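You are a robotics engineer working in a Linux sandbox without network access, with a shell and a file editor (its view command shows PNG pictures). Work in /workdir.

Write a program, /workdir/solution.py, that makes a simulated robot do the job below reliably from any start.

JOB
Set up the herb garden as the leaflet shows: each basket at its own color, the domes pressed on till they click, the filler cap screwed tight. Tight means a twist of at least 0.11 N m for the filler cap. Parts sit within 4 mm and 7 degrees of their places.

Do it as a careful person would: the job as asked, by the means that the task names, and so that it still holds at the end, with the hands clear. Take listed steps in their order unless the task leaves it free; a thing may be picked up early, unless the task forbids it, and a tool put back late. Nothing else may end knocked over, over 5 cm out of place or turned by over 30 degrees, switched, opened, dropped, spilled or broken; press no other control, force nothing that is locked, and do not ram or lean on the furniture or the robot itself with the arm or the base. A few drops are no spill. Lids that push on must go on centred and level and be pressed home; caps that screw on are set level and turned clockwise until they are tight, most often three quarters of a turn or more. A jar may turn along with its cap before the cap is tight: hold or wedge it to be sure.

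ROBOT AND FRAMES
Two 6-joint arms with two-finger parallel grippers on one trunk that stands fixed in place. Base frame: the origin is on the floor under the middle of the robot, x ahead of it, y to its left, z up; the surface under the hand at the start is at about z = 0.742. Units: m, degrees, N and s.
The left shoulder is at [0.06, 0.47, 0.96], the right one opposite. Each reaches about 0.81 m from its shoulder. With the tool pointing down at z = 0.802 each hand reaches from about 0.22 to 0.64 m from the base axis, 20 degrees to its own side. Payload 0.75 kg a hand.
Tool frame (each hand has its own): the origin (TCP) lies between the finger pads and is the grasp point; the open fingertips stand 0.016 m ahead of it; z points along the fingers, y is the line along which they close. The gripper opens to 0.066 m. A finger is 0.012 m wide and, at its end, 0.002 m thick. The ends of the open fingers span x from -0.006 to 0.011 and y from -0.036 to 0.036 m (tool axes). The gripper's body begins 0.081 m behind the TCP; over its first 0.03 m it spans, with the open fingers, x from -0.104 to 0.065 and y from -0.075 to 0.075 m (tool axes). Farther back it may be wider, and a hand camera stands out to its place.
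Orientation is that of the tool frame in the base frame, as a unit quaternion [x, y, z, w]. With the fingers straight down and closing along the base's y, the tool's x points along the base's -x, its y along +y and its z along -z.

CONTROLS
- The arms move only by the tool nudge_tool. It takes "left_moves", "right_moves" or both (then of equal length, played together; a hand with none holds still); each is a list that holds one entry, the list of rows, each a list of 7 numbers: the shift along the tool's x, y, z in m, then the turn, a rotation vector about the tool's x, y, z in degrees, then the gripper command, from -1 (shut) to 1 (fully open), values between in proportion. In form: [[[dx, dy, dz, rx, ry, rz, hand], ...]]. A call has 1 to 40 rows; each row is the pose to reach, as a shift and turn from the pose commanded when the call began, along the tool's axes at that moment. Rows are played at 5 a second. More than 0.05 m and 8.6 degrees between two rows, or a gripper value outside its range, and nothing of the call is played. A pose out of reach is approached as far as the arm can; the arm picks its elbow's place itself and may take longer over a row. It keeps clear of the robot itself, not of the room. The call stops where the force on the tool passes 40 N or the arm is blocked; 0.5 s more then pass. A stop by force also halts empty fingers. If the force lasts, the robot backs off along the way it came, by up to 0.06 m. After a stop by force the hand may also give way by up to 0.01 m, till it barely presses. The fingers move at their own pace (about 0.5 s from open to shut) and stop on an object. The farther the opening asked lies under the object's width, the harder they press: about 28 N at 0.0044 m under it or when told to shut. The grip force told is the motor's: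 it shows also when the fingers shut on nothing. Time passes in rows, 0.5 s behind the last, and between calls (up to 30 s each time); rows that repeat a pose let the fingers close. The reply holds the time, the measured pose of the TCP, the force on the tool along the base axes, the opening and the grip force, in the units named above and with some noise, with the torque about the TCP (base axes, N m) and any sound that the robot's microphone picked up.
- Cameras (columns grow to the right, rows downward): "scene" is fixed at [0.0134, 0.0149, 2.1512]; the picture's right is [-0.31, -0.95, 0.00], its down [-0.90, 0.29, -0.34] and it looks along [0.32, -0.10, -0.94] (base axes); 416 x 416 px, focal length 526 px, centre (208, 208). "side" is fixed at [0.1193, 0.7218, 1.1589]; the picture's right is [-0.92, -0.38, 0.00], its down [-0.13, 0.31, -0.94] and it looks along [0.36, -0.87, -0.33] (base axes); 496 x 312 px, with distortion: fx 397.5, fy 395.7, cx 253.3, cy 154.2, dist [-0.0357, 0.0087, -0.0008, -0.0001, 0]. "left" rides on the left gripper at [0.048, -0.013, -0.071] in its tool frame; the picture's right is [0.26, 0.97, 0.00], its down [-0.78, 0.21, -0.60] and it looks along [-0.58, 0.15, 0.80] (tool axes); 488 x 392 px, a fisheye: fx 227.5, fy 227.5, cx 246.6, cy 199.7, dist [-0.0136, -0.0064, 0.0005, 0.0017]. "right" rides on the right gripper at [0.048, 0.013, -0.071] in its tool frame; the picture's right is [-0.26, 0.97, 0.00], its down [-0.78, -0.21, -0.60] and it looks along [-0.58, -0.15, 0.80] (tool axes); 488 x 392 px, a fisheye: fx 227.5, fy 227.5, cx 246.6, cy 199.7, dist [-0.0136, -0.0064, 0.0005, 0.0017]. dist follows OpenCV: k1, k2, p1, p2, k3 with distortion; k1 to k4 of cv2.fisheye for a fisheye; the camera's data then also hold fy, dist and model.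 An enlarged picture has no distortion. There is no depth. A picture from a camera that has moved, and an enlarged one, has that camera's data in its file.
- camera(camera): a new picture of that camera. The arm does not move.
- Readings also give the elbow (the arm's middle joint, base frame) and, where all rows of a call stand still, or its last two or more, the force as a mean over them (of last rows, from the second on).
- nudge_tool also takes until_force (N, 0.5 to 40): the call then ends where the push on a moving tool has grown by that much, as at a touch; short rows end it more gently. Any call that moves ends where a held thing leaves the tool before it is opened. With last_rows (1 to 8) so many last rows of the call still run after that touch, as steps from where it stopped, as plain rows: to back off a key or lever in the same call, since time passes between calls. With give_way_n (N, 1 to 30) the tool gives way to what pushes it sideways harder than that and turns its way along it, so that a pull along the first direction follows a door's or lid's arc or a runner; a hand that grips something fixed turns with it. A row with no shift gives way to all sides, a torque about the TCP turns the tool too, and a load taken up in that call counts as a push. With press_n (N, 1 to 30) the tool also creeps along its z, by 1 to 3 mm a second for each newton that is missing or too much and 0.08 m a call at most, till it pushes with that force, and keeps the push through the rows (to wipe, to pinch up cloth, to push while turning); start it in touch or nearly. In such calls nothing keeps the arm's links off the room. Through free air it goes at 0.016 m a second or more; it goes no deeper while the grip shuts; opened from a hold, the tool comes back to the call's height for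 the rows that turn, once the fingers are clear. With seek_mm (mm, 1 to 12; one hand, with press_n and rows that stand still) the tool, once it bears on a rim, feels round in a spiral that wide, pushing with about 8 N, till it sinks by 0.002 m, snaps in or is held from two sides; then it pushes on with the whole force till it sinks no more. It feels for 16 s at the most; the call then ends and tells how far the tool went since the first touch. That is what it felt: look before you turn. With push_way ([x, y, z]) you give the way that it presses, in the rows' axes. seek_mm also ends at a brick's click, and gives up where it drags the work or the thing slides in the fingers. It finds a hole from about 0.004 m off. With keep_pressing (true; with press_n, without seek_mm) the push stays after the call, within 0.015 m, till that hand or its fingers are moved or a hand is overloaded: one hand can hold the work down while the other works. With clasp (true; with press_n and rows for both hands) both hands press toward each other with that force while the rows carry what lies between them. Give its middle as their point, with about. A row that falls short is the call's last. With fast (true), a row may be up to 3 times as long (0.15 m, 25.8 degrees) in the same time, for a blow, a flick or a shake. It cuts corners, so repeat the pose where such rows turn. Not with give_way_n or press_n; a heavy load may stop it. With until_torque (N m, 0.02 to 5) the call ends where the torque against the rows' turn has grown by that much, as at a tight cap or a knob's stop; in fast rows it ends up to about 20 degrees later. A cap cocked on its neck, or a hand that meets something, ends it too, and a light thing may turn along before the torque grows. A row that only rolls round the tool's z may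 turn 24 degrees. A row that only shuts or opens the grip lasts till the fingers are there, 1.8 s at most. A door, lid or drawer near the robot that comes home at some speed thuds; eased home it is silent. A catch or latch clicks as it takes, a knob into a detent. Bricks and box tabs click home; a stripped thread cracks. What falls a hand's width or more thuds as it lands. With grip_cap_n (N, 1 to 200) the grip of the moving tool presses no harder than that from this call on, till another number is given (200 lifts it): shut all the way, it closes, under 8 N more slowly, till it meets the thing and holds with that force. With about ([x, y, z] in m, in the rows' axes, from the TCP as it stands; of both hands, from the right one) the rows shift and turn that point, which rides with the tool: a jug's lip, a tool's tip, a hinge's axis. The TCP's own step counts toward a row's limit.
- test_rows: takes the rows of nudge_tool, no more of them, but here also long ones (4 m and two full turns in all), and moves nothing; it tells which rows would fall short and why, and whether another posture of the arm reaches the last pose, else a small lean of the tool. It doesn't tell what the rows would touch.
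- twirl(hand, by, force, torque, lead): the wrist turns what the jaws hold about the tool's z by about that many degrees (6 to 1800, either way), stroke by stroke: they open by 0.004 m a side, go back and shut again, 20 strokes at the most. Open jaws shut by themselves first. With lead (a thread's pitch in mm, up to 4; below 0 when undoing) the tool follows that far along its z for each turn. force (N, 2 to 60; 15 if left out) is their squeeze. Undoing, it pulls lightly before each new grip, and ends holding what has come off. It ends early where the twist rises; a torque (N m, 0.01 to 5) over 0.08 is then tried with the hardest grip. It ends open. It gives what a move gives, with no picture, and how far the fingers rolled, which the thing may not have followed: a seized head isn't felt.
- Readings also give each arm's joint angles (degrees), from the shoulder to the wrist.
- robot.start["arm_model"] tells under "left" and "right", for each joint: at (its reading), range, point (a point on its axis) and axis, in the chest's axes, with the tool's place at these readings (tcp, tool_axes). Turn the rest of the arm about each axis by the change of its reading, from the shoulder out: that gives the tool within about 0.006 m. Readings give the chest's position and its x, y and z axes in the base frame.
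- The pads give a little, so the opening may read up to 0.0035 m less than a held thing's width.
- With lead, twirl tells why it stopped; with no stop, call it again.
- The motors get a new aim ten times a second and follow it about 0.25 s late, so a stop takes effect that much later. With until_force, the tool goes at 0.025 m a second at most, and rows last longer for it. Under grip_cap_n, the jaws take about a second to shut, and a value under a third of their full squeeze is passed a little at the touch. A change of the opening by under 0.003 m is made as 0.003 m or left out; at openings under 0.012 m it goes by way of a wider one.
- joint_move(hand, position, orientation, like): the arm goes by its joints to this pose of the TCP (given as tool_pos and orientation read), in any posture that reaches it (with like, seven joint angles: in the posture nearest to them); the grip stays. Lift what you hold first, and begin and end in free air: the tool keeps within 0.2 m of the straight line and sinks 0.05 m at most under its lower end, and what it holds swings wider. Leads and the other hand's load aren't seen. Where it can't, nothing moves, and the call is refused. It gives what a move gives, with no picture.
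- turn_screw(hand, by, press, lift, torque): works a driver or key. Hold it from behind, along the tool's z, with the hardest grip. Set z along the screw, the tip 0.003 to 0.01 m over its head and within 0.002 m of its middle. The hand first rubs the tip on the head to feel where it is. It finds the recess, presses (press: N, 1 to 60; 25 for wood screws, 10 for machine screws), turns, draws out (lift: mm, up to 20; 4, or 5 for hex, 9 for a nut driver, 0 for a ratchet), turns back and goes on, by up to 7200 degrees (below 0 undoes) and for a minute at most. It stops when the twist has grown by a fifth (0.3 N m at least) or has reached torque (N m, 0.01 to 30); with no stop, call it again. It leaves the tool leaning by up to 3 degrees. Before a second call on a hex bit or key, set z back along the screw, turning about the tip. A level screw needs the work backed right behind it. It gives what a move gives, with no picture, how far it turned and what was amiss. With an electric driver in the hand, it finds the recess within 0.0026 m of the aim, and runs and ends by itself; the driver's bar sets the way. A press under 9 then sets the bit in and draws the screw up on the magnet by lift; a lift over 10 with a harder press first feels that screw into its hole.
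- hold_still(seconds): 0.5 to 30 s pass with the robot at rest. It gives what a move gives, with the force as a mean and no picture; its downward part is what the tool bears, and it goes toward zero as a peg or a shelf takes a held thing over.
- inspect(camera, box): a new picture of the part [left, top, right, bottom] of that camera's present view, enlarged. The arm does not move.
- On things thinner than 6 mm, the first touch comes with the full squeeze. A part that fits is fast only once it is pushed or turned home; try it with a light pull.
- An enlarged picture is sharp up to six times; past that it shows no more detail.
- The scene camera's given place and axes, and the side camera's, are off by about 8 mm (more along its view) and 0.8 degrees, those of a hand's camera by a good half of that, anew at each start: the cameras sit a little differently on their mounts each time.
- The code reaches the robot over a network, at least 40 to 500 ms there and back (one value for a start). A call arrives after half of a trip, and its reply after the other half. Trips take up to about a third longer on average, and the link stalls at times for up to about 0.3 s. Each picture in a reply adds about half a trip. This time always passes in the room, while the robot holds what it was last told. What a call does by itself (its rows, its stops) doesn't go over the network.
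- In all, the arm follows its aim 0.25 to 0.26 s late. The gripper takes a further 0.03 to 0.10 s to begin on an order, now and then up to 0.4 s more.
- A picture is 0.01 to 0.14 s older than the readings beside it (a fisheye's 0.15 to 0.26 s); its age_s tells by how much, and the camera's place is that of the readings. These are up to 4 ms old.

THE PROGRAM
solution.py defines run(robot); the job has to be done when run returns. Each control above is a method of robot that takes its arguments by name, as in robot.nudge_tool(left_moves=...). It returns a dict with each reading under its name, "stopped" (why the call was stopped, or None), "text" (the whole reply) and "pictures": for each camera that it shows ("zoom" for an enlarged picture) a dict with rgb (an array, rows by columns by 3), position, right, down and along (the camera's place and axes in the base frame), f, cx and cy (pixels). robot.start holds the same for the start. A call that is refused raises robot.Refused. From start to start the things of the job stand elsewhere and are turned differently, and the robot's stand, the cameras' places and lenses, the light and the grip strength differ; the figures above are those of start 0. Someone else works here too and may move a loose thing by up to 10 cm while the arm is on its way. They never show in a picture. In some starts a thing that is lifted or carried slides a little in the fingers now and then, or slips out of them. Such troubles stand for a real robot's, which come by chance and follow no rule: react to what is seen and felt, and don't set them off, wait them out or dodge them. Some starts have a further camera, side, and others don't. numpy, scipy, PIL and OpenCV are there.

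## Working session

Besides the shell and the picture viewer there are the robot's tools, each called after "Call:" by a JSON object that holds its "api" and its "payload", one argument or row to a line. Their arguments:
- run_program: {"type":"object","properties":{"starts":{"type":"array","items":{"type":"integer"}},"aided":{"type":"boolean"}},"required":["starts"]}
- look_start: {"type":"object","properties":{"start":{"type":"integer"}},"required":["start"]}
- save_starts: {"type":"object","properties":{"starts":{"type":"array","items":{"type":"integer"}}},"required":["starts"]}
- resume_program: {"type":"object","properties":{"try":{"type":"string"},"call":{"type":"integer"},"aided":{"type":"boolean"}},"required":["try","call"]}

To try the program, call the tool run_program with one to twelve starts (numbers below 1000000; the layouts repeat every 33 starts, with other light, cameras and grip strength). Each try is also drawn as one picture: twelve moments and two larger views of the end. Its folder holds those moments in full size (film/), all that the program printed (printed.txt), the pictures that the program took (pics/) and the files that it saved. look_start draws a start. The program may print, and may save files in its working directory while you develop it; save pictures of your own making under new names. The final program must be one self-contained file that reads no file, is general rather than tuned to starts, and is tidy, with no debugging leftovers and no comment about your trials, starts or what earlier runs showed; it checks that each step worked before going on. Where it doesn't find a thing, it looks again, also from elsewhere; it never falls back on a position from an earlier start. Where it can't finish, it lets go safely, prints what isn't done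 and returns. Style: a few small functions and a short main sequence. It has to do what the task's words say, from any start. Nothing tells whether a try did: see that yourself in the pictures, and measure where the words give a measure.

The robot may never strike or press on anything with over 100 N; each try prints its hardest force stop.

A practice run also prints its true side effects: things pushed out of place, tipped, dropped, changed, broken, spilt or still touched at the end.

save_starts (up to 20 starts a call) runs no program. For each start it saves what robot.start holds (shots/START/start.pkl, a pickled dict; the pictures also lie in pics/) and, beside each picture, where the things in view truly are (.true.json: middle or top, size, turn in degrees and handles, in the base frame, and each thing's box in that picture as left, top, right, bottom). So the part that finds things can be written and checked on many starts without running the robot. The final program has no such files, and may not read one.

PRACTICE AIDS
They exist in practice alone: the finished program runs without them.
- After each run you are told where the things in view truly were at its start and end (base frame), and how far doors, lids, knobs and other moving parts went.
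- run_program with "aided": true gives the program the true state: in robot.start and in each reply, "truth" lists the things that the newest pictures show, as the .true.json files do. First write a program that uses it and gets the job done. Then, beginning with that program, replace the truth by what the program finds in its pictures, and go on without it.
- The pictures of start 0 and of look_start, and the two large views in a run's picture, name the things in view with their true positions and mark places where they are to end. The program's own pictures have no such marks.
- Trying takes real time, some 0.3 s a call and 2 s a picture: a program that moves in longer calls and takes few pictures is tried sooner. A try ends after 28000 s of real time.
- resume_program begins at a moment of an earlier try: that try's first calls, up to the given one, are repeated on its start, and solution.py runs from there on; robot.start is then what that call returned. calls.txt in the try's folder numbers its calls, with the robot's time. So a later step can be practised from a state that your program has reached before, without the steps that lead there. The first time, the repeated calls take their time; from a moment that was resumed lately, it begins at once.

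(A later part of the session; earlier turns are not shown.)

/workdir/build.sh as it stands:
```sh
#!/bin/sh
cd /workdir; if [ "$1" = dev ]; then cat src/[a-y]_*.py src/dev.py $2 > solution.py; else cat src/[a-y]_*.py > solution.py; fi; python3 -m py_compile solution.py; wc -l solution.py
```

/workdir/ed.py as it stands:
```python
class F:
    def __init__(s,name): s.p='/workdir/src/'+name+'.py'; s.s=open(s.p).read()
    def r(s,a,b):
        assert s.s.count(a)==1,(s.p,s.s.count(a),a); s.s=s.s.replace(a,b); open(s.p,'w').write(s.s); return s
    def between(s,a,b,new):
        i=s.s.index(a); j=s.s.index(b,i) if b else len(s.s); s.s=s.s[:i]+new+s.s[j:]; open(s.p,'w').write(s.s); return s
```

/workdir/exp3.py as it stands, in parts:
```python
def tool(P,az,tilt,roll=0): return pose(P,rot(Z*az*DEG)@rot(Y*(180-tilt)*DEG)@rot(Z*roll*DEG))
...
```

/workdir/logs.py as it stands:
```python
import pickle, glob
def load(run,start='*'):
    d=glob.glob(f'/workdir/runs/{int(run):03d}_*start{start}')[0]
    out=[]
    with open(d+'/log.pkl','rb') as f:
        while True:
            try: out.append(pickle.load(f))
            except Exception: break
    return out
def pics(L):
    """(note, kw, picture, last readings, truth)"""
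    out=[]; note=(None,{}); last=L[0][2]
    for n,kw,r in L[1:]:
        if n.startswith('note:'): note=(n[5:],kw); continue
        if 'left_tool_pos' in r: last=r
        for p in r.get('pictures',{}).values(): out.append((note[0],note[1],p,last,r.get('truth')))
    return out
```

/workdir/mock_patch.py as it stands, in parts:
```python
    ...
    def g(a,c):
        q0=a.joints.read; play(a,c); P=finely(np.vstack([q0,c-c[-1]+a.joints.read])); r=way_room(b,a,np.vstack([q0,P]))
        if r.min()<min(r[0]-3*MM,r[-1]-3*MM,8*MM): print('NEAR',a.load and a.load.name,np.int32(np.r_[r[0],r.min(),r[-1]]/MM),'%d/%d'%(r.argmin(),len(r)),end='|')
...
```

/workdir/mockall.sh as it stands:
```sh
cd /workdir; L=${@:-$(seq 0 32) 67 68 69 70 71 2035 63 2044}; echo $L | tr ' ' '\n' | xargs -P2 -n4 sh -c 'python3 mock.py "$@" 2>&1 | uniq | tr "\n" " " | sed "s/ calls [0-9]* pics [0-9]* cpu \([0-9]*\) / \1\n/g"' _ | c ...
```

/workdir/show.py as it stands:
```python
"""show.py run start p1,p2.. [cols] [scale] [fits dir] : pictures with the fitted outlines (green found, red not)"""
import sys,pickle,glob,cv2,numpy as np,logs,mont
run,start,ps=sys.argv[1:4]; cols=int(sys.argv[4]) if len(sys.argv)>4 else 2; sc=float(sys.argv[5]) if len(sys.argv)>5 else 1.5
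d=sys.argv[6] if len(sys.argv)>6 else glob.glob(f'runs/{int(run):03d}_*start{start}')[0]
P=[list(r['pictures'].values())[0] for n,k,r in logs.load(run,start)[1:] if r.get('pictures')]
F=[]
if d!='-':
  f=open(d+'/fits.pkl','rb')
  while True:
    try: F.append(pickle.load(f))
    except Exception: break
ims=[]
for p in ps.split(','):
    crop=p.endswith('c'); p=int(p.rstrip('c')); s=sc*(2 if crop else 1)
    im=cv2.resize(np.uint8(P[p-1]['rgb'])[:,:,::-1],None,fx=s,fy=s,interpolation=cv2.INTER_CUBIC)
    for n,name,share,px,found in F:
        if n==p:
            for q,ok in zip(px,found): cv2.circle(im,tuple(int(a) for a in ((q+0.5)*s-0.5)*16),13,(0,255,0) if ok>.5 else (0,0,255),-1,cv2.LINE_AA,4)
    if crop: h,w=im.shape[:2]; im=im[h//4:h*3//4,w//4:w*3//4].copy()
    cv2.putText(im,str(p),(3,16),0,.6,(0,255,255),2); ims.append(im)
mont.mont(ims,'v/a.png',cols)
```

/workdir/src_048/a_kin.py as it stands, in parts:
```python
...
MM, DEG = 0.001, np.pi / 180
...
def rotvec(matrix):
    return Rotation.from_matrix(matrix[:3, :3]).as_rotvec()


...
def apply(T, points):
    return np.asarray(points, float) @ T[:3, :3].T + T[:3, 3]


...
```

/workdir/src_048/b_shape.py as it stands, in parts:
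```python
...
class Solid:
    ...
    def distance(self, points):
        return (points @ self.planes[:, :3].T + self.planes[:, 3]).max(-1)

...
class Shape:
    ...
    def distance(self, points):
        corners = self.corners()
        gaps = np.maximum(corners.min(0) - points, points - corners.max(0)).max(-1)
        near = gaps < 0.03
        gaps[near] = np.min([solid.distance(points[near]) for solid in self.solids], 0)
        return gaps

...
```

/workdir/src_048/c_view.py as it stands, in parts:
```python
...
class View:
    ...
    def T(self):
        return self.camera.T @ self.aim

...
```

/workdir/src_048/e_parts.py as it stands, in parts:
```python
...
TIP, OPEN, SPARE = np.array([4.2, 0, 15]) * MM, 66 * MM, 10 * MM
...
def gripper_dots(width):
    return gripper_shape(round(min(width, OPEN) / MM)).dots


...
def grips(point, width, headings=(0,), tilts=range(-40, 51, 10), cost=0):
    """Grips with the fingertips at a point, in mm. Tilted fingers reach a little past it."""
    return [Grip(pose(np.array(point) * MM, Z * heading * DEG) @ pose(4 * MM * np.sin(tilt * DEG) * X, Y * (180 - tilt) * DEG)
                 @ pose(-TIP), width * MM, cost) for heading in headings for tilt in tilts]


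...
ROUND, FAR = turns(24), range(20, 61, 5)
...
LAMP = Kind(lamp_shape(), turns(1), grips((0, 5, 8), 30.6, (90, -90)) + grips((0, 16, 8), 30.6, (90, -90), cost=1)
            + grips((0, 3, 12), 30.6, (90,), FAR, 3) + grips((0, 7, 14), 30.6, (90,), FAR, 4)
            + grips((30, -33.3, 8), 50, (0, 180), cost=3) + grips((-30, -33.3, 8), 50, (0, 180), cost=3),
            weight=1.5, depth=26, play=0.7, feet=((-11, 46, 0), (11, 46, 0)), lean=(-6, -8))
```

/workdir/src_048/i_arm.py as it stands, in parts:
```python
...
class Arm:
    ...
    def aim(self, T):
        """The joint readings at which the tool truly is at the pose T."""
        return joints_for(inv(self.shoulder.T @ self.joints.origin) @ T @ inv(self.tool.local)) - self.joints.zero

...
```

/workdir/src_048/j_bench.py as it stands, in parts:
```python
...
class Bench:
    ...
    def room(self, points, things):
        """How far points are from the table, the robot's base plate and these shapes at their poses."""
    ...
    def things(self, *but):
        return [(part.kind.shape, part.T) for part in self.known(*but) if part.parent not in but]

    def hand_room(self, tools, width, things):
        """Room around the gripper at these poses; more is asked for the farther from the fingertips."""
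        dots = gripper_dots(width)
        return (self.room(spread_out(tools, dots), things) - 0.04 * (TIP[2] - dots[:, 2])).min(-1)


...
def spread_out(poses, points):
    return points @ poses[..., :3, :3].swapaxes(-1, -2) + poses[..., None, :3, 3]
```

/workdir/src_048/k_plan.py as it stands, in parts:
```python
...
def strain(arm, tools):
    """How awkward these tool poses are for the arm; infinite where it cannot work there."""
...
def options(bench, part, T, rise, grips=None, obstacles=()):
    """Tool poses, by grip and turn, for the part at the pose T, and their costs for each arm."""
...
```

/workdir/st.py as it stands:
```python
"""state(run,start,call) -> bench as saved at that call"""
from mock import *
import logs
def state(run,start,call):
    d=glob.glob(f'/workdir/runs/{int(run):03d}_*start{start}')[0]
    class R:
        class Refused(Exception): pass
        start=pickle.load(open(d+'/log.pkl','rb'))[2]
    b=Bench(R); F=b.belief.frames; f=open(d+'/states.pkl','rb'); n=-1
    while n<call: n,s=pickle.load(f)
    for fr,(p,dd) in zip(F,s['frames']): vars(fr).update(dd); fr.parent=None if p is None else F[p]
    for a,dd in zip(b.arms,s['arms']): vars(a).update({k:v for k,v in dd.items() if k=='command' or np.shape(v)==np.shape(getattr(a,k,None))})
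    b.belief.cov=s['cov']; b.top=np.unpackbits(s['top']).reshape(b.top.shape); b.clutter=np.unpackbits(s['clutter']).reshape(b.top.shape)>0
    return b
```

View /workdir/v/a.png

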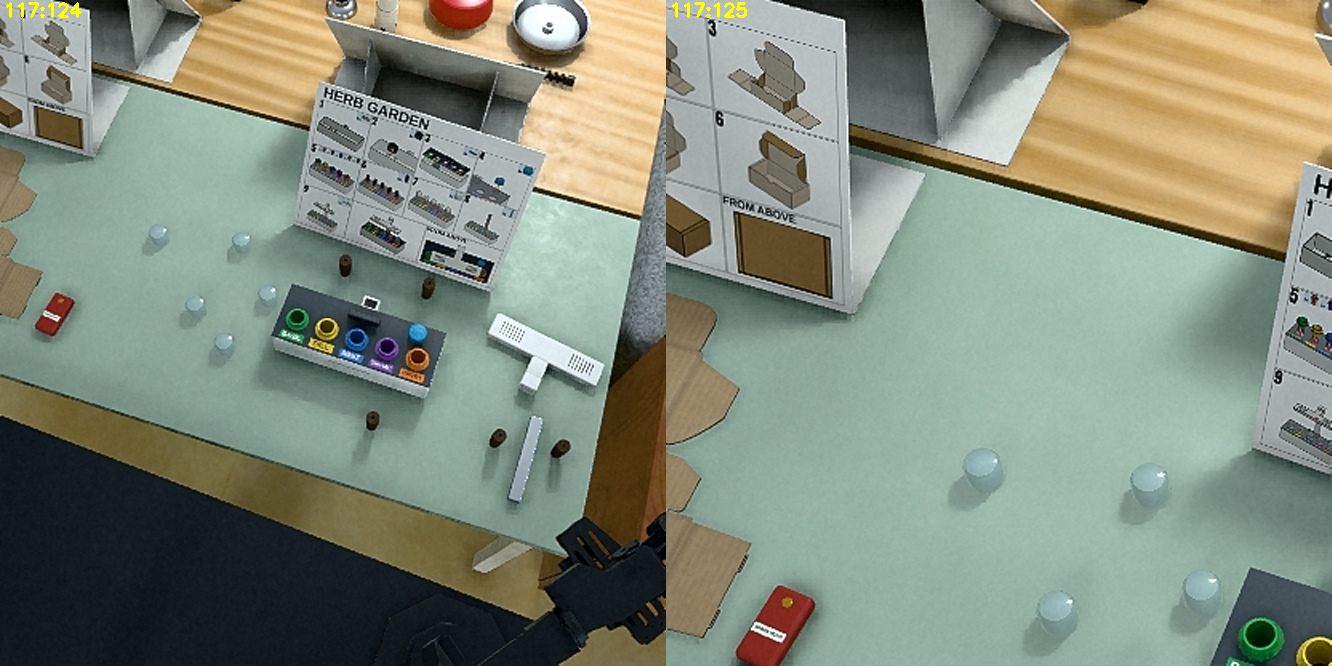

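```bash
cd /workdir && python3 - <<'E'
from ed import F
F('j_bench').r('''        """Room around the gripper at these poses; more is asked for the farther from the fingertips."""
        dots = gripper_dots(width)
        return (self.room(spread_out(tools, dots), things) - 0.04 * (TIP[2] - dots[:, 2])).min(-1)''','''        """Room around the gripper at these poses. More is asked for the farther from the fingertips,
        and an overlap counts threefold."""
        dots = gripper_dots(width)
        gaps = self.room(spread_out(tools, dots), things)
        return (np.minimum(gaps, 3 * gaps) - 0.04 * (TIP[2] - dots[:, 2])).min(-1)''')
F('k_plan').r("np.where(room > -3 * MM, 4 * np.exp(-room.clip(-3 * MM) / (3 * MM)), np.inf)","np.where(room > -6 * MM, 4 * np.exp(-room.clip(-6 * MM) / (3 * MM)), np.inf)")
F('m_handle').r("> (spare - 6) * MM","> 3 * (spare - 4) * MM")
E
cat >> mock_patch.py <<'E'
_take=take
def _rep(b,tag,arm,p,T,w):
    r=b.hand_room(T,w+SPARE,b.things(p))/MM; c=strain(arm,T)
    if r<0 or c>6: print('%s %s %s room %.1f strain %.1f q%s'%(tag,p.name[:6],arm.name[0],r,c,(arm.aim(T)/DEG)[[1,2,4]].round().astype(int)),end='|')
def take(b,a,p,g,h): _rep(b,'take',a,p,p.T@h,g.width); return _take(b,a,p,g,h)
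_release=release
def release(b,a,*k): _rep(b,'put',a,a.load,a.tool.T,a.hold.width); return _release(b,a,*k)
E
./build.sh dev; (sh mockall.sh > mock_047.txt 2>&1 &) ; for s in 120 121; do grep -v " fit .*\(tank\|deck\)\|TEXT" runs/048_start$s/dev.txt | grep -B7 "TROUBLE" | cut -c1-150; done
```

```text
2165 solution.py
 194  388 p65 PLACED deck [ 0.2 -0.6 -0.4 -0.1 -0.1  0.1]
 195  394 p65    travel right [ 0.21 -0.58  1.08] miss [-2.22  1.11 -0.32] q [-34. -33. 116.  -3.  97.   1.]
 197  394 p67 LABELS ['green', 'yellow', 'blue', 'purple', 'orange']
 197  394 p67 STEP green basket
 197  394 p67 PLAN green basket [ 0.3  -0.23] right tilt -40 width 0.031 stop None
 198  400 p67    travel right [ 0.3  -0.23  0.84] miss [ 0.77 -1.64 -0.78] q [50. 37. 89. -9. 94. -7.]
 199  400 p68    fit right green basket 0.04 104 m -1.58 [-0.3 -0.5  0.   0.  -0.   0. ]
 199  400 p68 TROUBLE it is not where it was
--
 227  435 p85  LOWER 30 beside 0.7 above 29.6 [-0.9  0.6 29.6 -0.  -0.2 -0. ] (0,)
 228  437 p85    line right miss [0.73 0.63 1.11] [-0.05  0.02 -0.26] F [1.9, 3.8, 2.3] w 30.2 (0,)
 229  437 p86    fit right green basket 0.81 81 m 1.43 [ 0.1 -0.3  0.4  0.1  0.1 -0. ]
 229  437 p86  LOWER -0 beside 0.6 above 0.9 [-0.7  0.4  0.9  0.1  0.1 -0.1] (0,)
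 229  437 p86  FALL 0.0 room 6.0
 230  439 p86    grip (0.0402,) w 40.3 0.0
 232  441 p87    fit right green basket 0.67 91 m 1.15 [-0.1  1.1  3.8  3.1  0.4  0. ]
 232  441 p87 TROUBLE it does not show in its place
--
 310  576 p120 STEP orange basket
 310  576 p120 PLAN orange basket [ 0.29 -0.08] right tilt 0 width 0.031 stop None
 311  579 p120    travel right [ 0.29 -0.08  0.85] miss [ 0.61 -2.51  1.65] q [60. 29. 91. -3. 60.  0.]
 312  579 p121    fit right orange basket 0.87 102 m 1.41 [ 0.4 -0.7 -0.2 -0.  -0.   0. ]
 313  581 p121    line right miss [ 0.39 -0.16 -0.11] [ 0.21 -0.11 -0.03] F [1.6, 1.6, 2.4] w 40.7 ()
 314  583 p121    line right miss [-0.96 -1.04 -1.9 ] [-0.27  0.11 -0.25] F [-1.1, -4.0, 1.2] w 40.7 0
 315  583 p122    fit right orange basket 0.38 92 m 0.38 [-0.1 -0.6 -0.1  0.2 -0.  -0. ]
 315  583 p122 TROUBLE it is not between the fingers
  37   91 p19 ARM left [-0.47  0.31 -0.04  1.86 -0.61 -4.75] [0.14 0.18 0.23 0.08 0.17 0.18] [ 0.14 -0.   -0.63  0.11 -0.03  0.  ]
  37   91 p19 ARM right [-0.12  0.18  0.16  0.39 -0.67 -1.92] [0.15 0.18 0.19 0.08 0.13 0.19] [ 0.03 -0.23  0.49 -0.06 -0.04  0.  ]
  37   91 p19 table [ -0.    -0.   741.48   0.04   0.08  -0.  ] missing []
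  37   91 p19 STEP pump
  37   91 p19 PLAN pump [ 0.47 -0.36] right tilt 10 width 0.04 stop None
  38  102 p19    travel right [ 0.47 -0.36  0.83] miss [ 0.63 -2.19 -0.34] q [ 13.  21. 109.   6.  42. -29.]
  39  102 p20    fit right pump 0.07 76 m -1.19 [-1.8 -0.3  0.  -0.   0.  -0.1]
  39  102 p20 TROUBLE it is not where it was
--
 161  350 p71    line right miss [-0.39  0.1  -1.82] [-0.02  0.08  0.09] F [2.7, 1.4, 1.5] w 52.2 0
 162  353 p71    grip (0, 18) w 32.3 16.0
 163  356 p71    twist 0.03 F [10.7, 3.7, 0.7] z 837.0 w 32.3
 164  358 p71    twist -0.04 F [8.9, 2.5, -0.5] z 836.7 w 32.3
 165  361 p71    twist -0.05 F [10.3, 4.2, 0.4] z 836.5 w 32.3
 166  364 p71    twist -0.03 F [-8.0, -4.4, 3.3] z 836.1 w 32.3
 167  366 p71    twist -0.03 F [-7.1, -3.4, 1.7] z 835.8 w 32.3
 168  368 p71 TROUBLE stopped in row 6 (right hand): the force on the tool passed its limit at 40 N (the readings are from after the stop); the comman
--
 375  774 p152    fit right orange basket 0.85 93 m 1.25 [-0.1 -0.   0.  -0.  -0.  -0. ]
 375  774 p152    fit right purple basket 0.94 97 m 1.37 [ 0. -0. -0.  0.  0. -0.]
 375  774 p152    fit right yellow basket 0.71 70 m 0.92 [ 0.  -0.1  0.  -0.   0.   0. ]
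 375  774 p152    fit right filler cap 0.99 63 m 1.15 [ 0.1 -0.  -0.1 -0.   0.  -0. ]
 375  774 p152    fit right sponge 0.67 38 m 0.83 [ 0.2 -1.   4.1  5.4  0.7  0. ]
 375  774 p152    fit right sponge 0.85 29 m 0.85 [-0.   0.1  0.  -0.   0.1 -0. ]
 375  774 p152    fit right sponge 0.99 26 m 0.94 [ 0.   0.2 -0.   0.2  0.  -0. ]
 375  774 p152 TROUBLE it does not show in its place
```

```bash
cd /workdir && cat > t.py <<'E'
import logs, numpy as np
np.set_printoptions(precision=4,suppress=True,linewidth=200)
L=[c for c in logs.load(48,121) if not c[0].startswith('note')]
for i in range(162,170):
    n,kw,r=L[i]
    print(i,n,*[r['right_'+k] for k in ('tool_pos','wrist_force','torque','grip_width','joint angles')])
E
python3 t.py; grep "twist\|STROKE" runs/048_start121/dev.txt | cut -c1-80 | tail -22; python3 shw.py 2 1.5 48:120:87,122
```

```text
162 nudge_tool [0.5417, -0.2508, 0.8382] [-3.2, -0.7, 1.1] [-0.12, -0.04, 0.04] 0.0323 [21.1, 45.3, 0.0, 62.7, 9.2, 75.6, -105.3]
163 nudge_tool [0.5429, -0.2508, 0.8378] [10.7, 3.7, 0.7] [-0.16, 0.21, 0.07] 0.0323 [21.2, 42.0, 0.0, 69.1, 9.4, 67.8, -76.5]
164 nudge_tool [0.5438, -0.2506, 0.8374] [8.9, 2.5, -0.5] [0.05, 0.17, -0.01] 0.0323 [22.1, 39.0, 0.0, 74.8, 7.0, 60.3, -45.0]
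165 nudge_tool [0.5447, -0.251, 0.8372] [10.3, 4.2, 0.4] [0.15, 0.27, -0.01] 0.0323 [23.9, 37.6, 0.0, 77.4, 1.3, 56.5, -10.6]
166 nudge_tool [0.5453, -0.2515, 0.8369] [-8.0, -4.4, 3.3] [0.33, -0.1, 0.02] 0.0323 [25.8, 38.0, 0.0, 76.7, -5.0, 57.4, 24.1]
167 nudge_tool [0.545, -0.2528, 0.8369] [-7.1, -3.4, 1.7] [0.23, -0.12, 0.02] 0.0323 [27.4, 39.7, 0.0, 73.8, -9.9, 61.6, 57.2]
168 nudge_tool [0.5429, -0.2546, 0.8328] [-0.3, -0.9, 0.5] [0.13, -0.14, -0.04] 0.032 [27.8, 41.4, 0.0, 71.4, -11.0, 65.3, 72.0]
169 nudge_tool [0.5444, -0.2534, 0.8327] [6.3, 3.6, -1.1] [-0.11, 0.11, -0.02] 0.0419 [27.8, 41.4, 0.0, 71.4, -11.0, 64.8, 71.6]
 153  327 p70    twist -0.02 F [5.4, 2.6, 1.7] z 841.8 w 32.0
 154  330 p70    twist 0.01 F [-8.1, -2.9, 8.0] z 841.2 w 32.0
 155  333 p70    twist 0.00 F [-11.4, -4.9, 8.3] z 841.1 w 32.0
 156  335 p70    twist 0.11 F [-6.8, -3.9, 8.4] z 840.7 w 32.0
 157  338 p70    twist 0.08 F [-9.6, -4.9, 6.3] z 840.2 w 32.0
 159  348 p70  STROKE [0 0 0 0 0 0 0] [100.   33.2  15.9  -0.1  -0.5  -0.2]
 163  356 p71    twist 0.03 F [10.7, 3.7, 0.7] z 837.0 w 32.3
 164  358 p71    twist -0.04 F [8.9, 2.5, -0.5] z 836.7 w 32.3
 165  361 p71    twist -0.05 F [10.3, 4.2, 0.4] z 836.5 w 32.3
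 166  364 p71    twist -0.03 F [-8.0, -4.4, 3.3] z 836.1 w 32.3
 167  366 p71    twist -0.03 F [-7.1, -3.4, 1.7] z 835.8 w 32.3
 184  403 p76    twist 0.05 F [12.2, 4.1, -0.5] z 834.8 w 31.7
 185  405 p76    twist 0.03 F [10.4, 3.9, 0.0] z 834.9 w 31.7
 186  408 p76    twist 0.01 F [10.0, 3.8, -0.6] z 834.8 w 31.7
 187  411 p76    twist -0.02 F [10.0, 3.7, -1.2] z 834.5 w 31.7
 188  413 p76    twist 0.14 F [-9.4, -5.3, 4.1] z 834.0 w 31.7
 189  416 p76    twist 0.12 F [-8.6, -4.0, 1.7] z 833.0 w 32.0
 190  419 p76    twist 0.35 F [-9.9, -5.0, 2.2] z 832.1 w 32.0
 192  428 p76  STROKE [0 0 0 0 0 0 1] [100.   33.1  12.8   0.8   0.   -0.2]
 196  435 p77    twist 0.25 F [12.0, 4.2, 0.3] z 835.3 w 31.7
 197  438 p77    twist 0.22 F [10.0, 4.1, -0.3] z 835.0 w 31.7
 199  443 p77  STROKE [1 1] [100.2  33.   11.2   0.9  -0.   -0.2]
```

View /workdir/v/a.png

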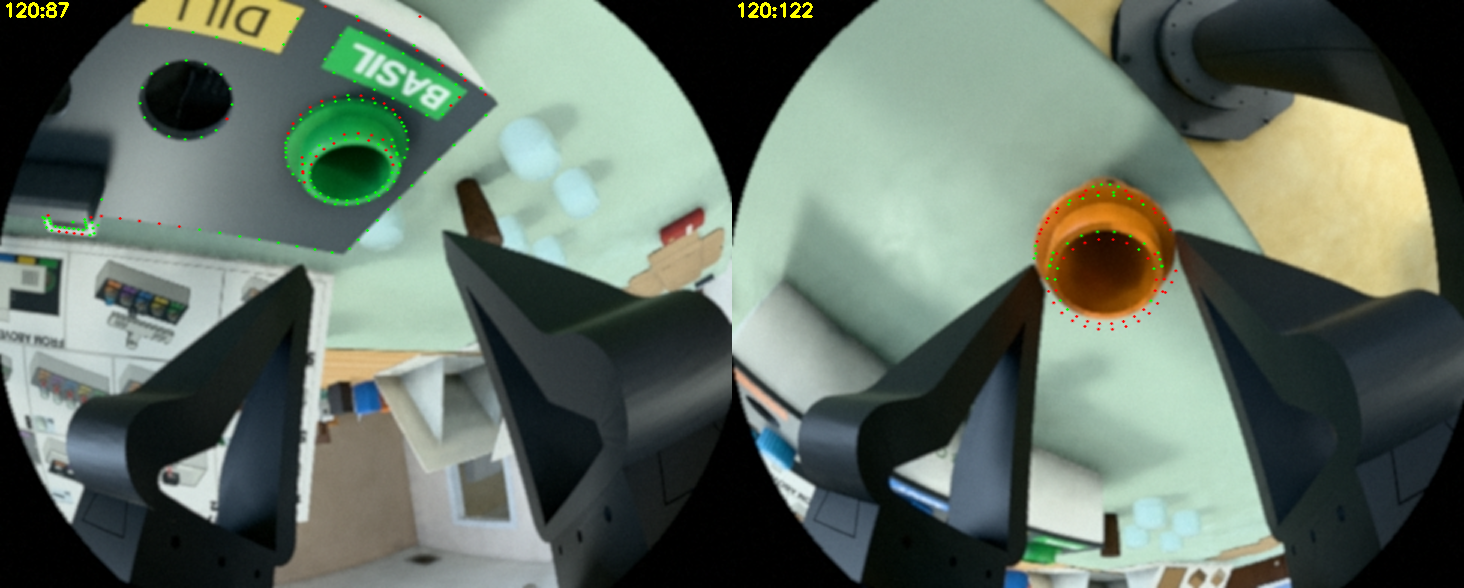

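```bash
cd /workdir && for i in $(seq 115); do pgrep -f mock.py >/dev/null || break; sleep 5; done; echo
```

```text
(no output)
```

```bash
cd /workdir && for i in $(seq 115); do pgrep -f mock.py >/dev/null || break; sleep 5; done; sed 's/STROKE [^|]*|//' mock_047.txt
```

```text
layout 4 t 1032 44
layout 5 t 1044 43
layout 6 t 1037 53
layout 7 t 988 31
layout 0 t 1080 37
layout 1 t 1064 52
deck L0 STOP0.80|layout 2 t 1069 53
FETCH sponge|layout 3 t 1074 45
put pump r room -0.6 strain 2.2 q[62 43 67]|put deck l room 11.3 strain 8.3 q[67 31 72]|put post r room 31.0 strain 9.7 q[69 35 76]|layout 8 t 1117 48
FETCH dome|take pump r room 21.7 strain 6.4 q[66 33 81]|layout 9 t 1022 31
put post r room -2.2 strain 0.9 q[ 31 103  47]|layout 10 t 1017 48
layout 11 t 1199 43
layout 12 t 1051 48
layout 13 t 1054 51
layout 14 t 1055 46
FETCH sponge|layout 15 t 1092 39
layout 16 t 1074 49
FETCH dome|take dome l room 6.1 strain 7.3 q[69 39 47]|layout 17 t 1071 50
FETCH sponge|take sponge r room -3.0 strain 3.8 q[65 40 29]|layout 18 t 1096 51
deck L0 STOP0.74|layout 19 t 1050 48
layout 20 t 1046 42
deck L-40 STOP0.80|layout 21 t 1086 54
layout 22 t 1053 57
layout 23 t 998 40
deck L-20 STOP0.80|layout 24 t 1049 47
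deck L-30 STOP0.82|layout 25 t 1061 43
layout 26 t 1016 44
layout 27 t 1007 44
layout 28 t 1077 44
layout 29 t 1017 42
deck L0 STOP0.74|layout 30 t 1078 49
take dome l room 5.8 strain 7.4 q[69 48 19]|layout 31 t 1035 44
take lamp r room 8.6 strain 7.1 q[70 44 36]|layout 32 t 1063 35
layout 67 t 1020 44
FETCH sponge|layout 68 t 1129 52
layout 69 t 1037 42
layout 70 t 1016 47
put post r room -2.1 strain 0.8 q[33 99 41]|layout 71 t 994 45
layout 2035 t 1089 51
deck L-40 STOP0.81|layout 63 t 1157 41
NEAR None [ -2 -14  -1] 74/76|NEAR None [ -2 -14  -1] 74/76|NEAR None [ -2 -14  -1] 74/76|NEAR None [ -2 -14  -1] 74/76|NEAR None [ -2 -14  -1] 74/76|NEAR None [ -2 -14  -1] 74/76|NEAR None [ -2 -14  -1] 74/76|NEAR None [ -2 -14  -1] 74/76|NEAR None [ -2 -14  -1] 74/76|NEAR None [ -1 -14  -1] 74/76|Stopped, as th
```

```bash
cd /workdir && cat >> mock_patch.py <<'E'
if os.environ.get('TIGHT'):
    _strain=strain
    def strain(arm,tools):
        q=np.moveaxis(arm.aim(tools),-1,0)/DEG
        return np.where((q[1]<68.5)&(q[2]>27)&(q[4]>21),_strain(arm,tools),np.inf)
E
grep -h " ARM " runs/048*/dev.txt | cut -c16-70 | head -12; grep -n "LIMITS" src/*.py; TIGHT=1 sh mockall.sh 8 9 17 18 31 32 11 63 | sed 's/STROKE [^|]*|//'
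```

```text
RM left [0.   0.33 0.09 0.7  0.22 0.84] [0.14 0.18 0.24
RM right [ 0.22  0.11  0.3  -1.04 -0.73 -1.37] [0.14 0.
RM left [ 0.97  0.09  0.   -2.13  0.05  2.06] [0.14 0.1
RM right [ 0.54 -0.01  0.01 -1.79 -1.97 -0.23] [0.14 0.
RM left [-0.6   0.4  -0.14  2.09  0.32 -0.31] [0.14 0.1
RM right [ 0.51  0.24 -0.11 -1.54  1.36 -0.85] [0.14 0.
RM left [ 0.78 -0.2  -0.21 -2.72 -1.02  4.13] [0.14 0.1
RM right [-0.83 -0.32  0.22  2.66 -0.61 -1.16] [0.14 0.
RM left [-0.47  0.31 -0.04  1.86 -0.61 -4.75] [0.14 0.1
RM right [-0.12  0.18  0.16  0.39 -0.67 -1.92] [0.15 0.
RM left [ 1.43 -0.   -0.23 -4.51  0.25 -2.29] [0.15 0.1
RM right [-0.36 -0.12 -0.2   1.44 -0.83  2.5 ] [0.14 0.
put pump r room -0.6 strain 2.2 q[62 43 67]|put deck l room 11.3 strain 8.3 q[67 31 72]|layout 8 t 1145 52
FETCH dome|take pump r room 21.7 strain 6.4 q[66 33 81]|layout 9 t 1022 31
take dome l room -2.1 strain 1.2 q[63 52 32]|layout 17 t 1027 45
FETCH sponge|take sponge r room -3.0 strain 3.8 q[65 40 29]|layout 18 t 1096 55
NEAR None [ -3 -23  22] 20/40|NEAR None [ -2 -23  22] 20/40|NEAR None [ -3 -23  22] 19/40|dome: it is out of reach take dome l room -0.2 strain 0.4 q[60 59 43]|NEAR None [18  3 13] 88/92|NEAR None [ -2 -19  15] 1/14|post: it is out of reach layout 31 t 1038 57
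lamp: no grip reaches both the part and its place layout 32 t 1041 41
layout 11 t 1199 45
deck L-40 STOP0.81|layout 63 t 1158 43
```

```bash
cd /workdir && sed -n 1,60p src/a_kin.py | grep -n -A6 "def within_limits"; ls -d runs/*start{32,65,98,31,64,97} 2>/dev/null; cat > t.py <<'E'
from st import *
b=state(37,98,37)
p=b.lamp; tools,c=options(b,p,p.T,.03); a=b.arms[1]
print(p.T[:3,3], rotvec(p.T)/DEG, b.table.T[2,3])
q=a.aim(tools)/DEG
for g in range(len(tools)):
    print(g,(p.grips[g].T@np.r_[TIP,1])[:3]/MM,round(np.arccos(-tools[g,0,2,2])/DEG),q[g,0].round(1),c[1,g,0].round(1)) if np.isfinite(q[g,0]).all() and q[g,0,1]<80 else 0
E
python3 t.py
```

```text
runs/029_start64
runs/029_start65
runs/037_start97
runs/037_start98
runs/038_start97
runs/039_start97
runs/040_start97
runs/041_start97
[ 0.73 -0.25  0.73] [  -0.13    0.02 -102.1 ] 0.7331544147628816
25 [ 0.   19.06  8.  ] 50 [ 26.3  73.1  37.8 -51.8  36.7  75. ] inf
26 [-0.   18.57  8.  ] 40 [  25.1   78.9   21.7  -31.3   48.9 -125.3] inf
40 [ 0.    5.57 12.  ] 40 [ 25.5  73.6  30.6 -33.2  45.9  57.7] inf
45 [ 0.    9.57 14.  ] 40 [ 25.2  75.3  26.8 -32.1  47.6  55.9] inf
46 [ 0.    9.83 14.  ] 45 [ 26.1  71.4  37.2 -42.4  40.1  66.6] inf
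47 [ 0.   10.06 14.  ] 50 [ 26.8  69.7  43.6 -54.5  35.6  78.7] inf
63 [ 26.94 -33.3    8.  ] 50 [  5.   78.8  26.1  51.4  67.2 -87. ] inf
```

```bash
cd /workdir && cat src/a_kin.py | tail -32; grep -n "within_limits" -A4 src/f_chain.py; grep -n "LIMIT\|RANGE" src/f_chain.py; grep -A8 "STEP lamp" runs/037_start98/dev.txt runs/029_start65/dev.txt -h | cut -c1-140; python3 - <<'E'
import pickle
s=pickle.load(open('/workdir/shots/0/start.pkl','rb'))
print([j['range'] for j in s['arm_model']['right']['joints']] if 'joints' in s['arm_model']['right'] else s['arm_model']['right'])
E
```

```text
def pose(place=(0, 0, 0), turn=(0, 0, 0)):
    """4 x 4 pose from a place and a rotation vector or matrix."""
    T = np.eye(4)
    T[:3, :3] = turn if np.ndim(turn) == 2 else rot(turn)
    T[:3, 3] = place
    return T


def inv(T):
    return pose(-T[:3, :3].T @ T[:3, 3], T[:3, :3].T)


def apply(T, points):
    return np.asarray(points, float) @ T[:3, :3].T + T[:3, 3]


def raised(T, height):
    return pose(height * Z) @ T


def unit(v):
    v = np.asarray(v, float)
    return v / np.maximum(np.linalg.norm(v, axis=-1, keepdims=True), 1e-12)


def cross(a, b):
    return np.array([a[1] * b[2] - a[2] * b[1], a[2] * b[0] - a[0] * b[2], a[0] * b[1] - a[1] * b[0]])


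def wrap(angle):
    return (angle + np.pi) % (2 * np.pi) - np.pi
46:def within_limits(q, margin=0):
47-    return ((q > LOWEST + margin) & (q < HIGHEST - margin)).all(-1)
48-
49-
50-def weight(frames):
 769 1607 p292 STEP lamp
 769 1607 p292 PLAN lamp [ 0.73 -0.25] right tilt 50 width 0.030600000000000002 stop None
 770 1617 p292    travel left [0.21 0.58 1.08] miss [0.32 0.8  1.09] q [ 38. -34. 116.  -1.  96.   5.]
 771 1622 p292    travel right [ 0.73 -0.25  0.81] miss [-0.82 -5.77 -1.  ] q [ 27.  63.  48. -52.  37.  76.]
 772 1622 p293    fit right lamp 0.99 139 m 2.13 [ 0.3 -1.6  0.6  0.2 -0.1 -0. ]
 773 1625 p293    line right miss [-0.53  0.35 -0.56] [ 0.09 -0.04  0.2 ] F [-10.7, -5.0, 3.7] w 41.1 ()
 774 1627 p293    line right miss [-0.17  0.07  1.  ] [-0.11  0.07  0.08] F [-8.4, -4.3, 4.1] w 41.1 0
 775 1627 p294    fit right lamp 0.96 184 m 2.03 [-0.3 -0.  -0.2  0.   0.   0.1]
 776 1629 p294    grip (0, 28) w 30.3 26.6
{'at': [38.66, -0.77, 0.0, 86.97, 0.07, 94.74, 38.53], 'range': [[-175.0, 175.0], [-104.0, 70.0], [0.0, 0.0], [2.0, 178.0], [-175.0, 175.0], [-105.0, 126.0], [-175.0, 175.0]], 'point': [[0.06, -0.47, -0.048], [0.06, -0.47, 0.0], [0.06, -0.47, 0.0], [0.1033, -0.4353, 0.3008], [0.2592, -0.3106, 0.314], [0.3371, -0.2483, 0.3207], [0.3356, -0.2493, 0.2159]], 'axis': [[0.0, 0.0, 1.0], [-0.6247, 0.7808, 0.0], [0.0, 0.0, 0.0], [-0.6247, 0.7808, 0.0], [0.7791, 0.6234, 0.0663], [-0.6248, 0.7808, 0.0013], [-0.0136, -0.0093, -0.9999]], 'slides': [False, False, False, False, False, False, False], 'tcp': [0.3344, -0.2502, 0.1209], 'tool_axes': [[-0.9999, -0.0016, 0.0129], [-0.0017, 1.0, -0.0092], [-0.0128, -0.0093, -0.9999]]}
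```

```bash
cd /workdir && cat > t.py <<'E'
from st import *
b=state(37,98,37)
p=b.lamp; a=b.arms[1]
for y,z,h,t in [(y,z,-90,t) for y in (-2,2,6) for z in (12,14) for t in (-45,-50,-55)]+[(y,z,90,t) for y in (3,7,11,15) for z in (14,16) for t in (50,55)]:
    g=grips((0,y,z),30.6,(h,),(t,)); d=LAMP.shape.distance(apply(g[0].T,gripper_dots(g[0].width+SPARE))).min()/MM
    tools,c=options(b,p,p.T,.03,g)
    print(y,z,h,t,'self %.1f room %.1f'%(d,b.hand_room(tools[0,0],.04,b.things(p))/MM),(a.aim(tools)[0,0]/DEG).round(1),c.min().round(1))
E
python3 t.py
```

```text
-2 12 -90 -45 self -3.7 room -12.7 [  27.    68.4   45.2  -47.    37.1 -107.1] inf
-2 12 -90 -50 self -4.7 room -30.1 [ 27.7  67.6  49.8 -59.6  34.  -94.6] inf
-2 12 -90 -55 self -6.3 room -44.5 [ 28.4  67.6  53.1 -73.   32.9 -81.4] inf
-2 14 -90 -45 self -2.3 room -6.7 [  27.    68.1   45.3  -46.9   37.2 -107.2] inf
-2 14 -90 -50 self -2.9 room -29.9 [ 27.7  67.3  50.  -59.5  34.  -94.8] inf
-2 14 -90 -55 self -4.3 room -38.5 [ 28.4  67.3  53.3 -72.8  33.  -81.6] inf
2 12 -90 -45 self -2.9 room -5.0 [  26.7   69.4   43.1  -45.9   37.7 -108.6] 30.4
2 12 -90 -50 self -4.0 room -29.4 [ 27.5  68.5  48.  -58.4  34.3 -96.2] inf
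2 12 -90 -55 self -4.8 room -44.5 [ 28.2  68.4  51.5 -71.8  33.  -83. ] inf
2 14 -90 -45 self -1.2 room -3.7 [  26.7   69.1   43.3  -45.8   37.8 -108.7] 22.3
2 14 -90 -50 self -2.6 room -29.4 [ 27.5  68.2  48.2 -58.2  34.3 -96.4] inf
2 14 -90 -55 self -3.6 room -38.5 [ 28.2  68.1  51.6 -71.6  33.  -83.2] inf
6 12 -90 -45 self -0.8 room -2.5 [  26.5   70.5   40.9  -44.8   38.4 -110.2] inf
6 12 -90 -50 self -2.8 room -24.8 [ 27.2  69.4  46.1 -57.1  34.6 -97.9] inf
6 12 -90 -55 self -4.8 room -44.5 [ 27.9  69.2  49.7 -70.5  33.1 -84.7] inf
6 14 -90 -45 self 1.2 room -1.1 [  26.5   70.2   41.   -44.7   38.4 -110.3] inf
6 14 -90 -50 self -0.8 room -22.0 [ 27.2  69.1  46.3 -57.   34.7 -98.1] inf
6 14 -90 -55 self -2.8 room -38.5 [ 27.9  68.9  49.9 -70.3  33.1 -84.9] inf
3 14 90 50 self 1.0 room 8.4 [ 27.1  68.8  45.6 -55.8  35.1  80.4] 11.7
3 14 90 55 self -0.4 room 6.9 [ 27.8  68.3  49.8 -69.2  33.3  93.7] 13.1
3 16 90 50 self 2.4 room 10.4 [ 27.1  68.5  45.8 -55.7  35.2  80.3] 11.3
3 16 90 55 self 1.4 room 8.9 [ 27.8  68.   49.9 -69.1  33.4  93.5] 12.7
7 14 90 50 self 2.3 room 8.4 [ 26.8  69.7  43.6 -54.5  35.6  78.7] inf
7 14 90 55 self 0.8 room 6.9 [ 27.5  69.1  48.  -67.9  33.5  92. ] 14.0
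7 16 90 50 self 4.3 room 10.4 [ 26.8  69.5  43.7 -54.4  35.7  78.6] 12.5
7 16 90 55 self 2.4 room 8.9 [ 27.5  68.8  48.1 -67.8  33.5  91.8] 13.6
11 14 90 50 self 4.3 room 8.4 [ 26.6  70.8  41.4 -53.2  36.1  77. ] inf
11 14 90 55 self 2.6 room 6.9 [ 27.3  70.   46.1 -66.6  33.7  90.2] inf
11 16 90 50 self 5.2 room 10.4 [ 26.6  70.5  41.6 -53.1  36.2  76.8] inf
11 16 90 55 self 4.0 room 8.9 [ 27.3  69.7  46.2 -66.4  33.7  90. ] inf
15 14 90 50 self 5.2 room 8.4 [ 26.3  71.9  39.  -51.8  36.7  75.1] inf
15 14 90 55 self 3.7 room 6.9 [ 27.   71.   44.  -65.1  33.9  88.3] inf
15 16 90 50 self 5.2 room 10.4 [ 26.3  71.6  39.2 -51.7  36.8  75. ] inf
15 16 90 55 self 5.2 room 8.9 [ 27.   70.7  44.2 -65.   34.   88.2] inf
```

```bash
cd /workdir && python3 - <<'E'
from ed import F
F('e_parts').r("""grips((0, 7, 14), 30.6, (90,), FAR, 4)
""","""grips((0, 7, 14), 30.6, (90,), FAR, 4)
            + grips((0, 2, 15), 30.6, (90,), FAR, 8)
""")
E
./build.sh dev; TIGHT=1 sh mockall.sh 32 | sed 's/STROKE [^|]*|//'
```

```text
2166 solution.py
layout 32 t 1093 41
```

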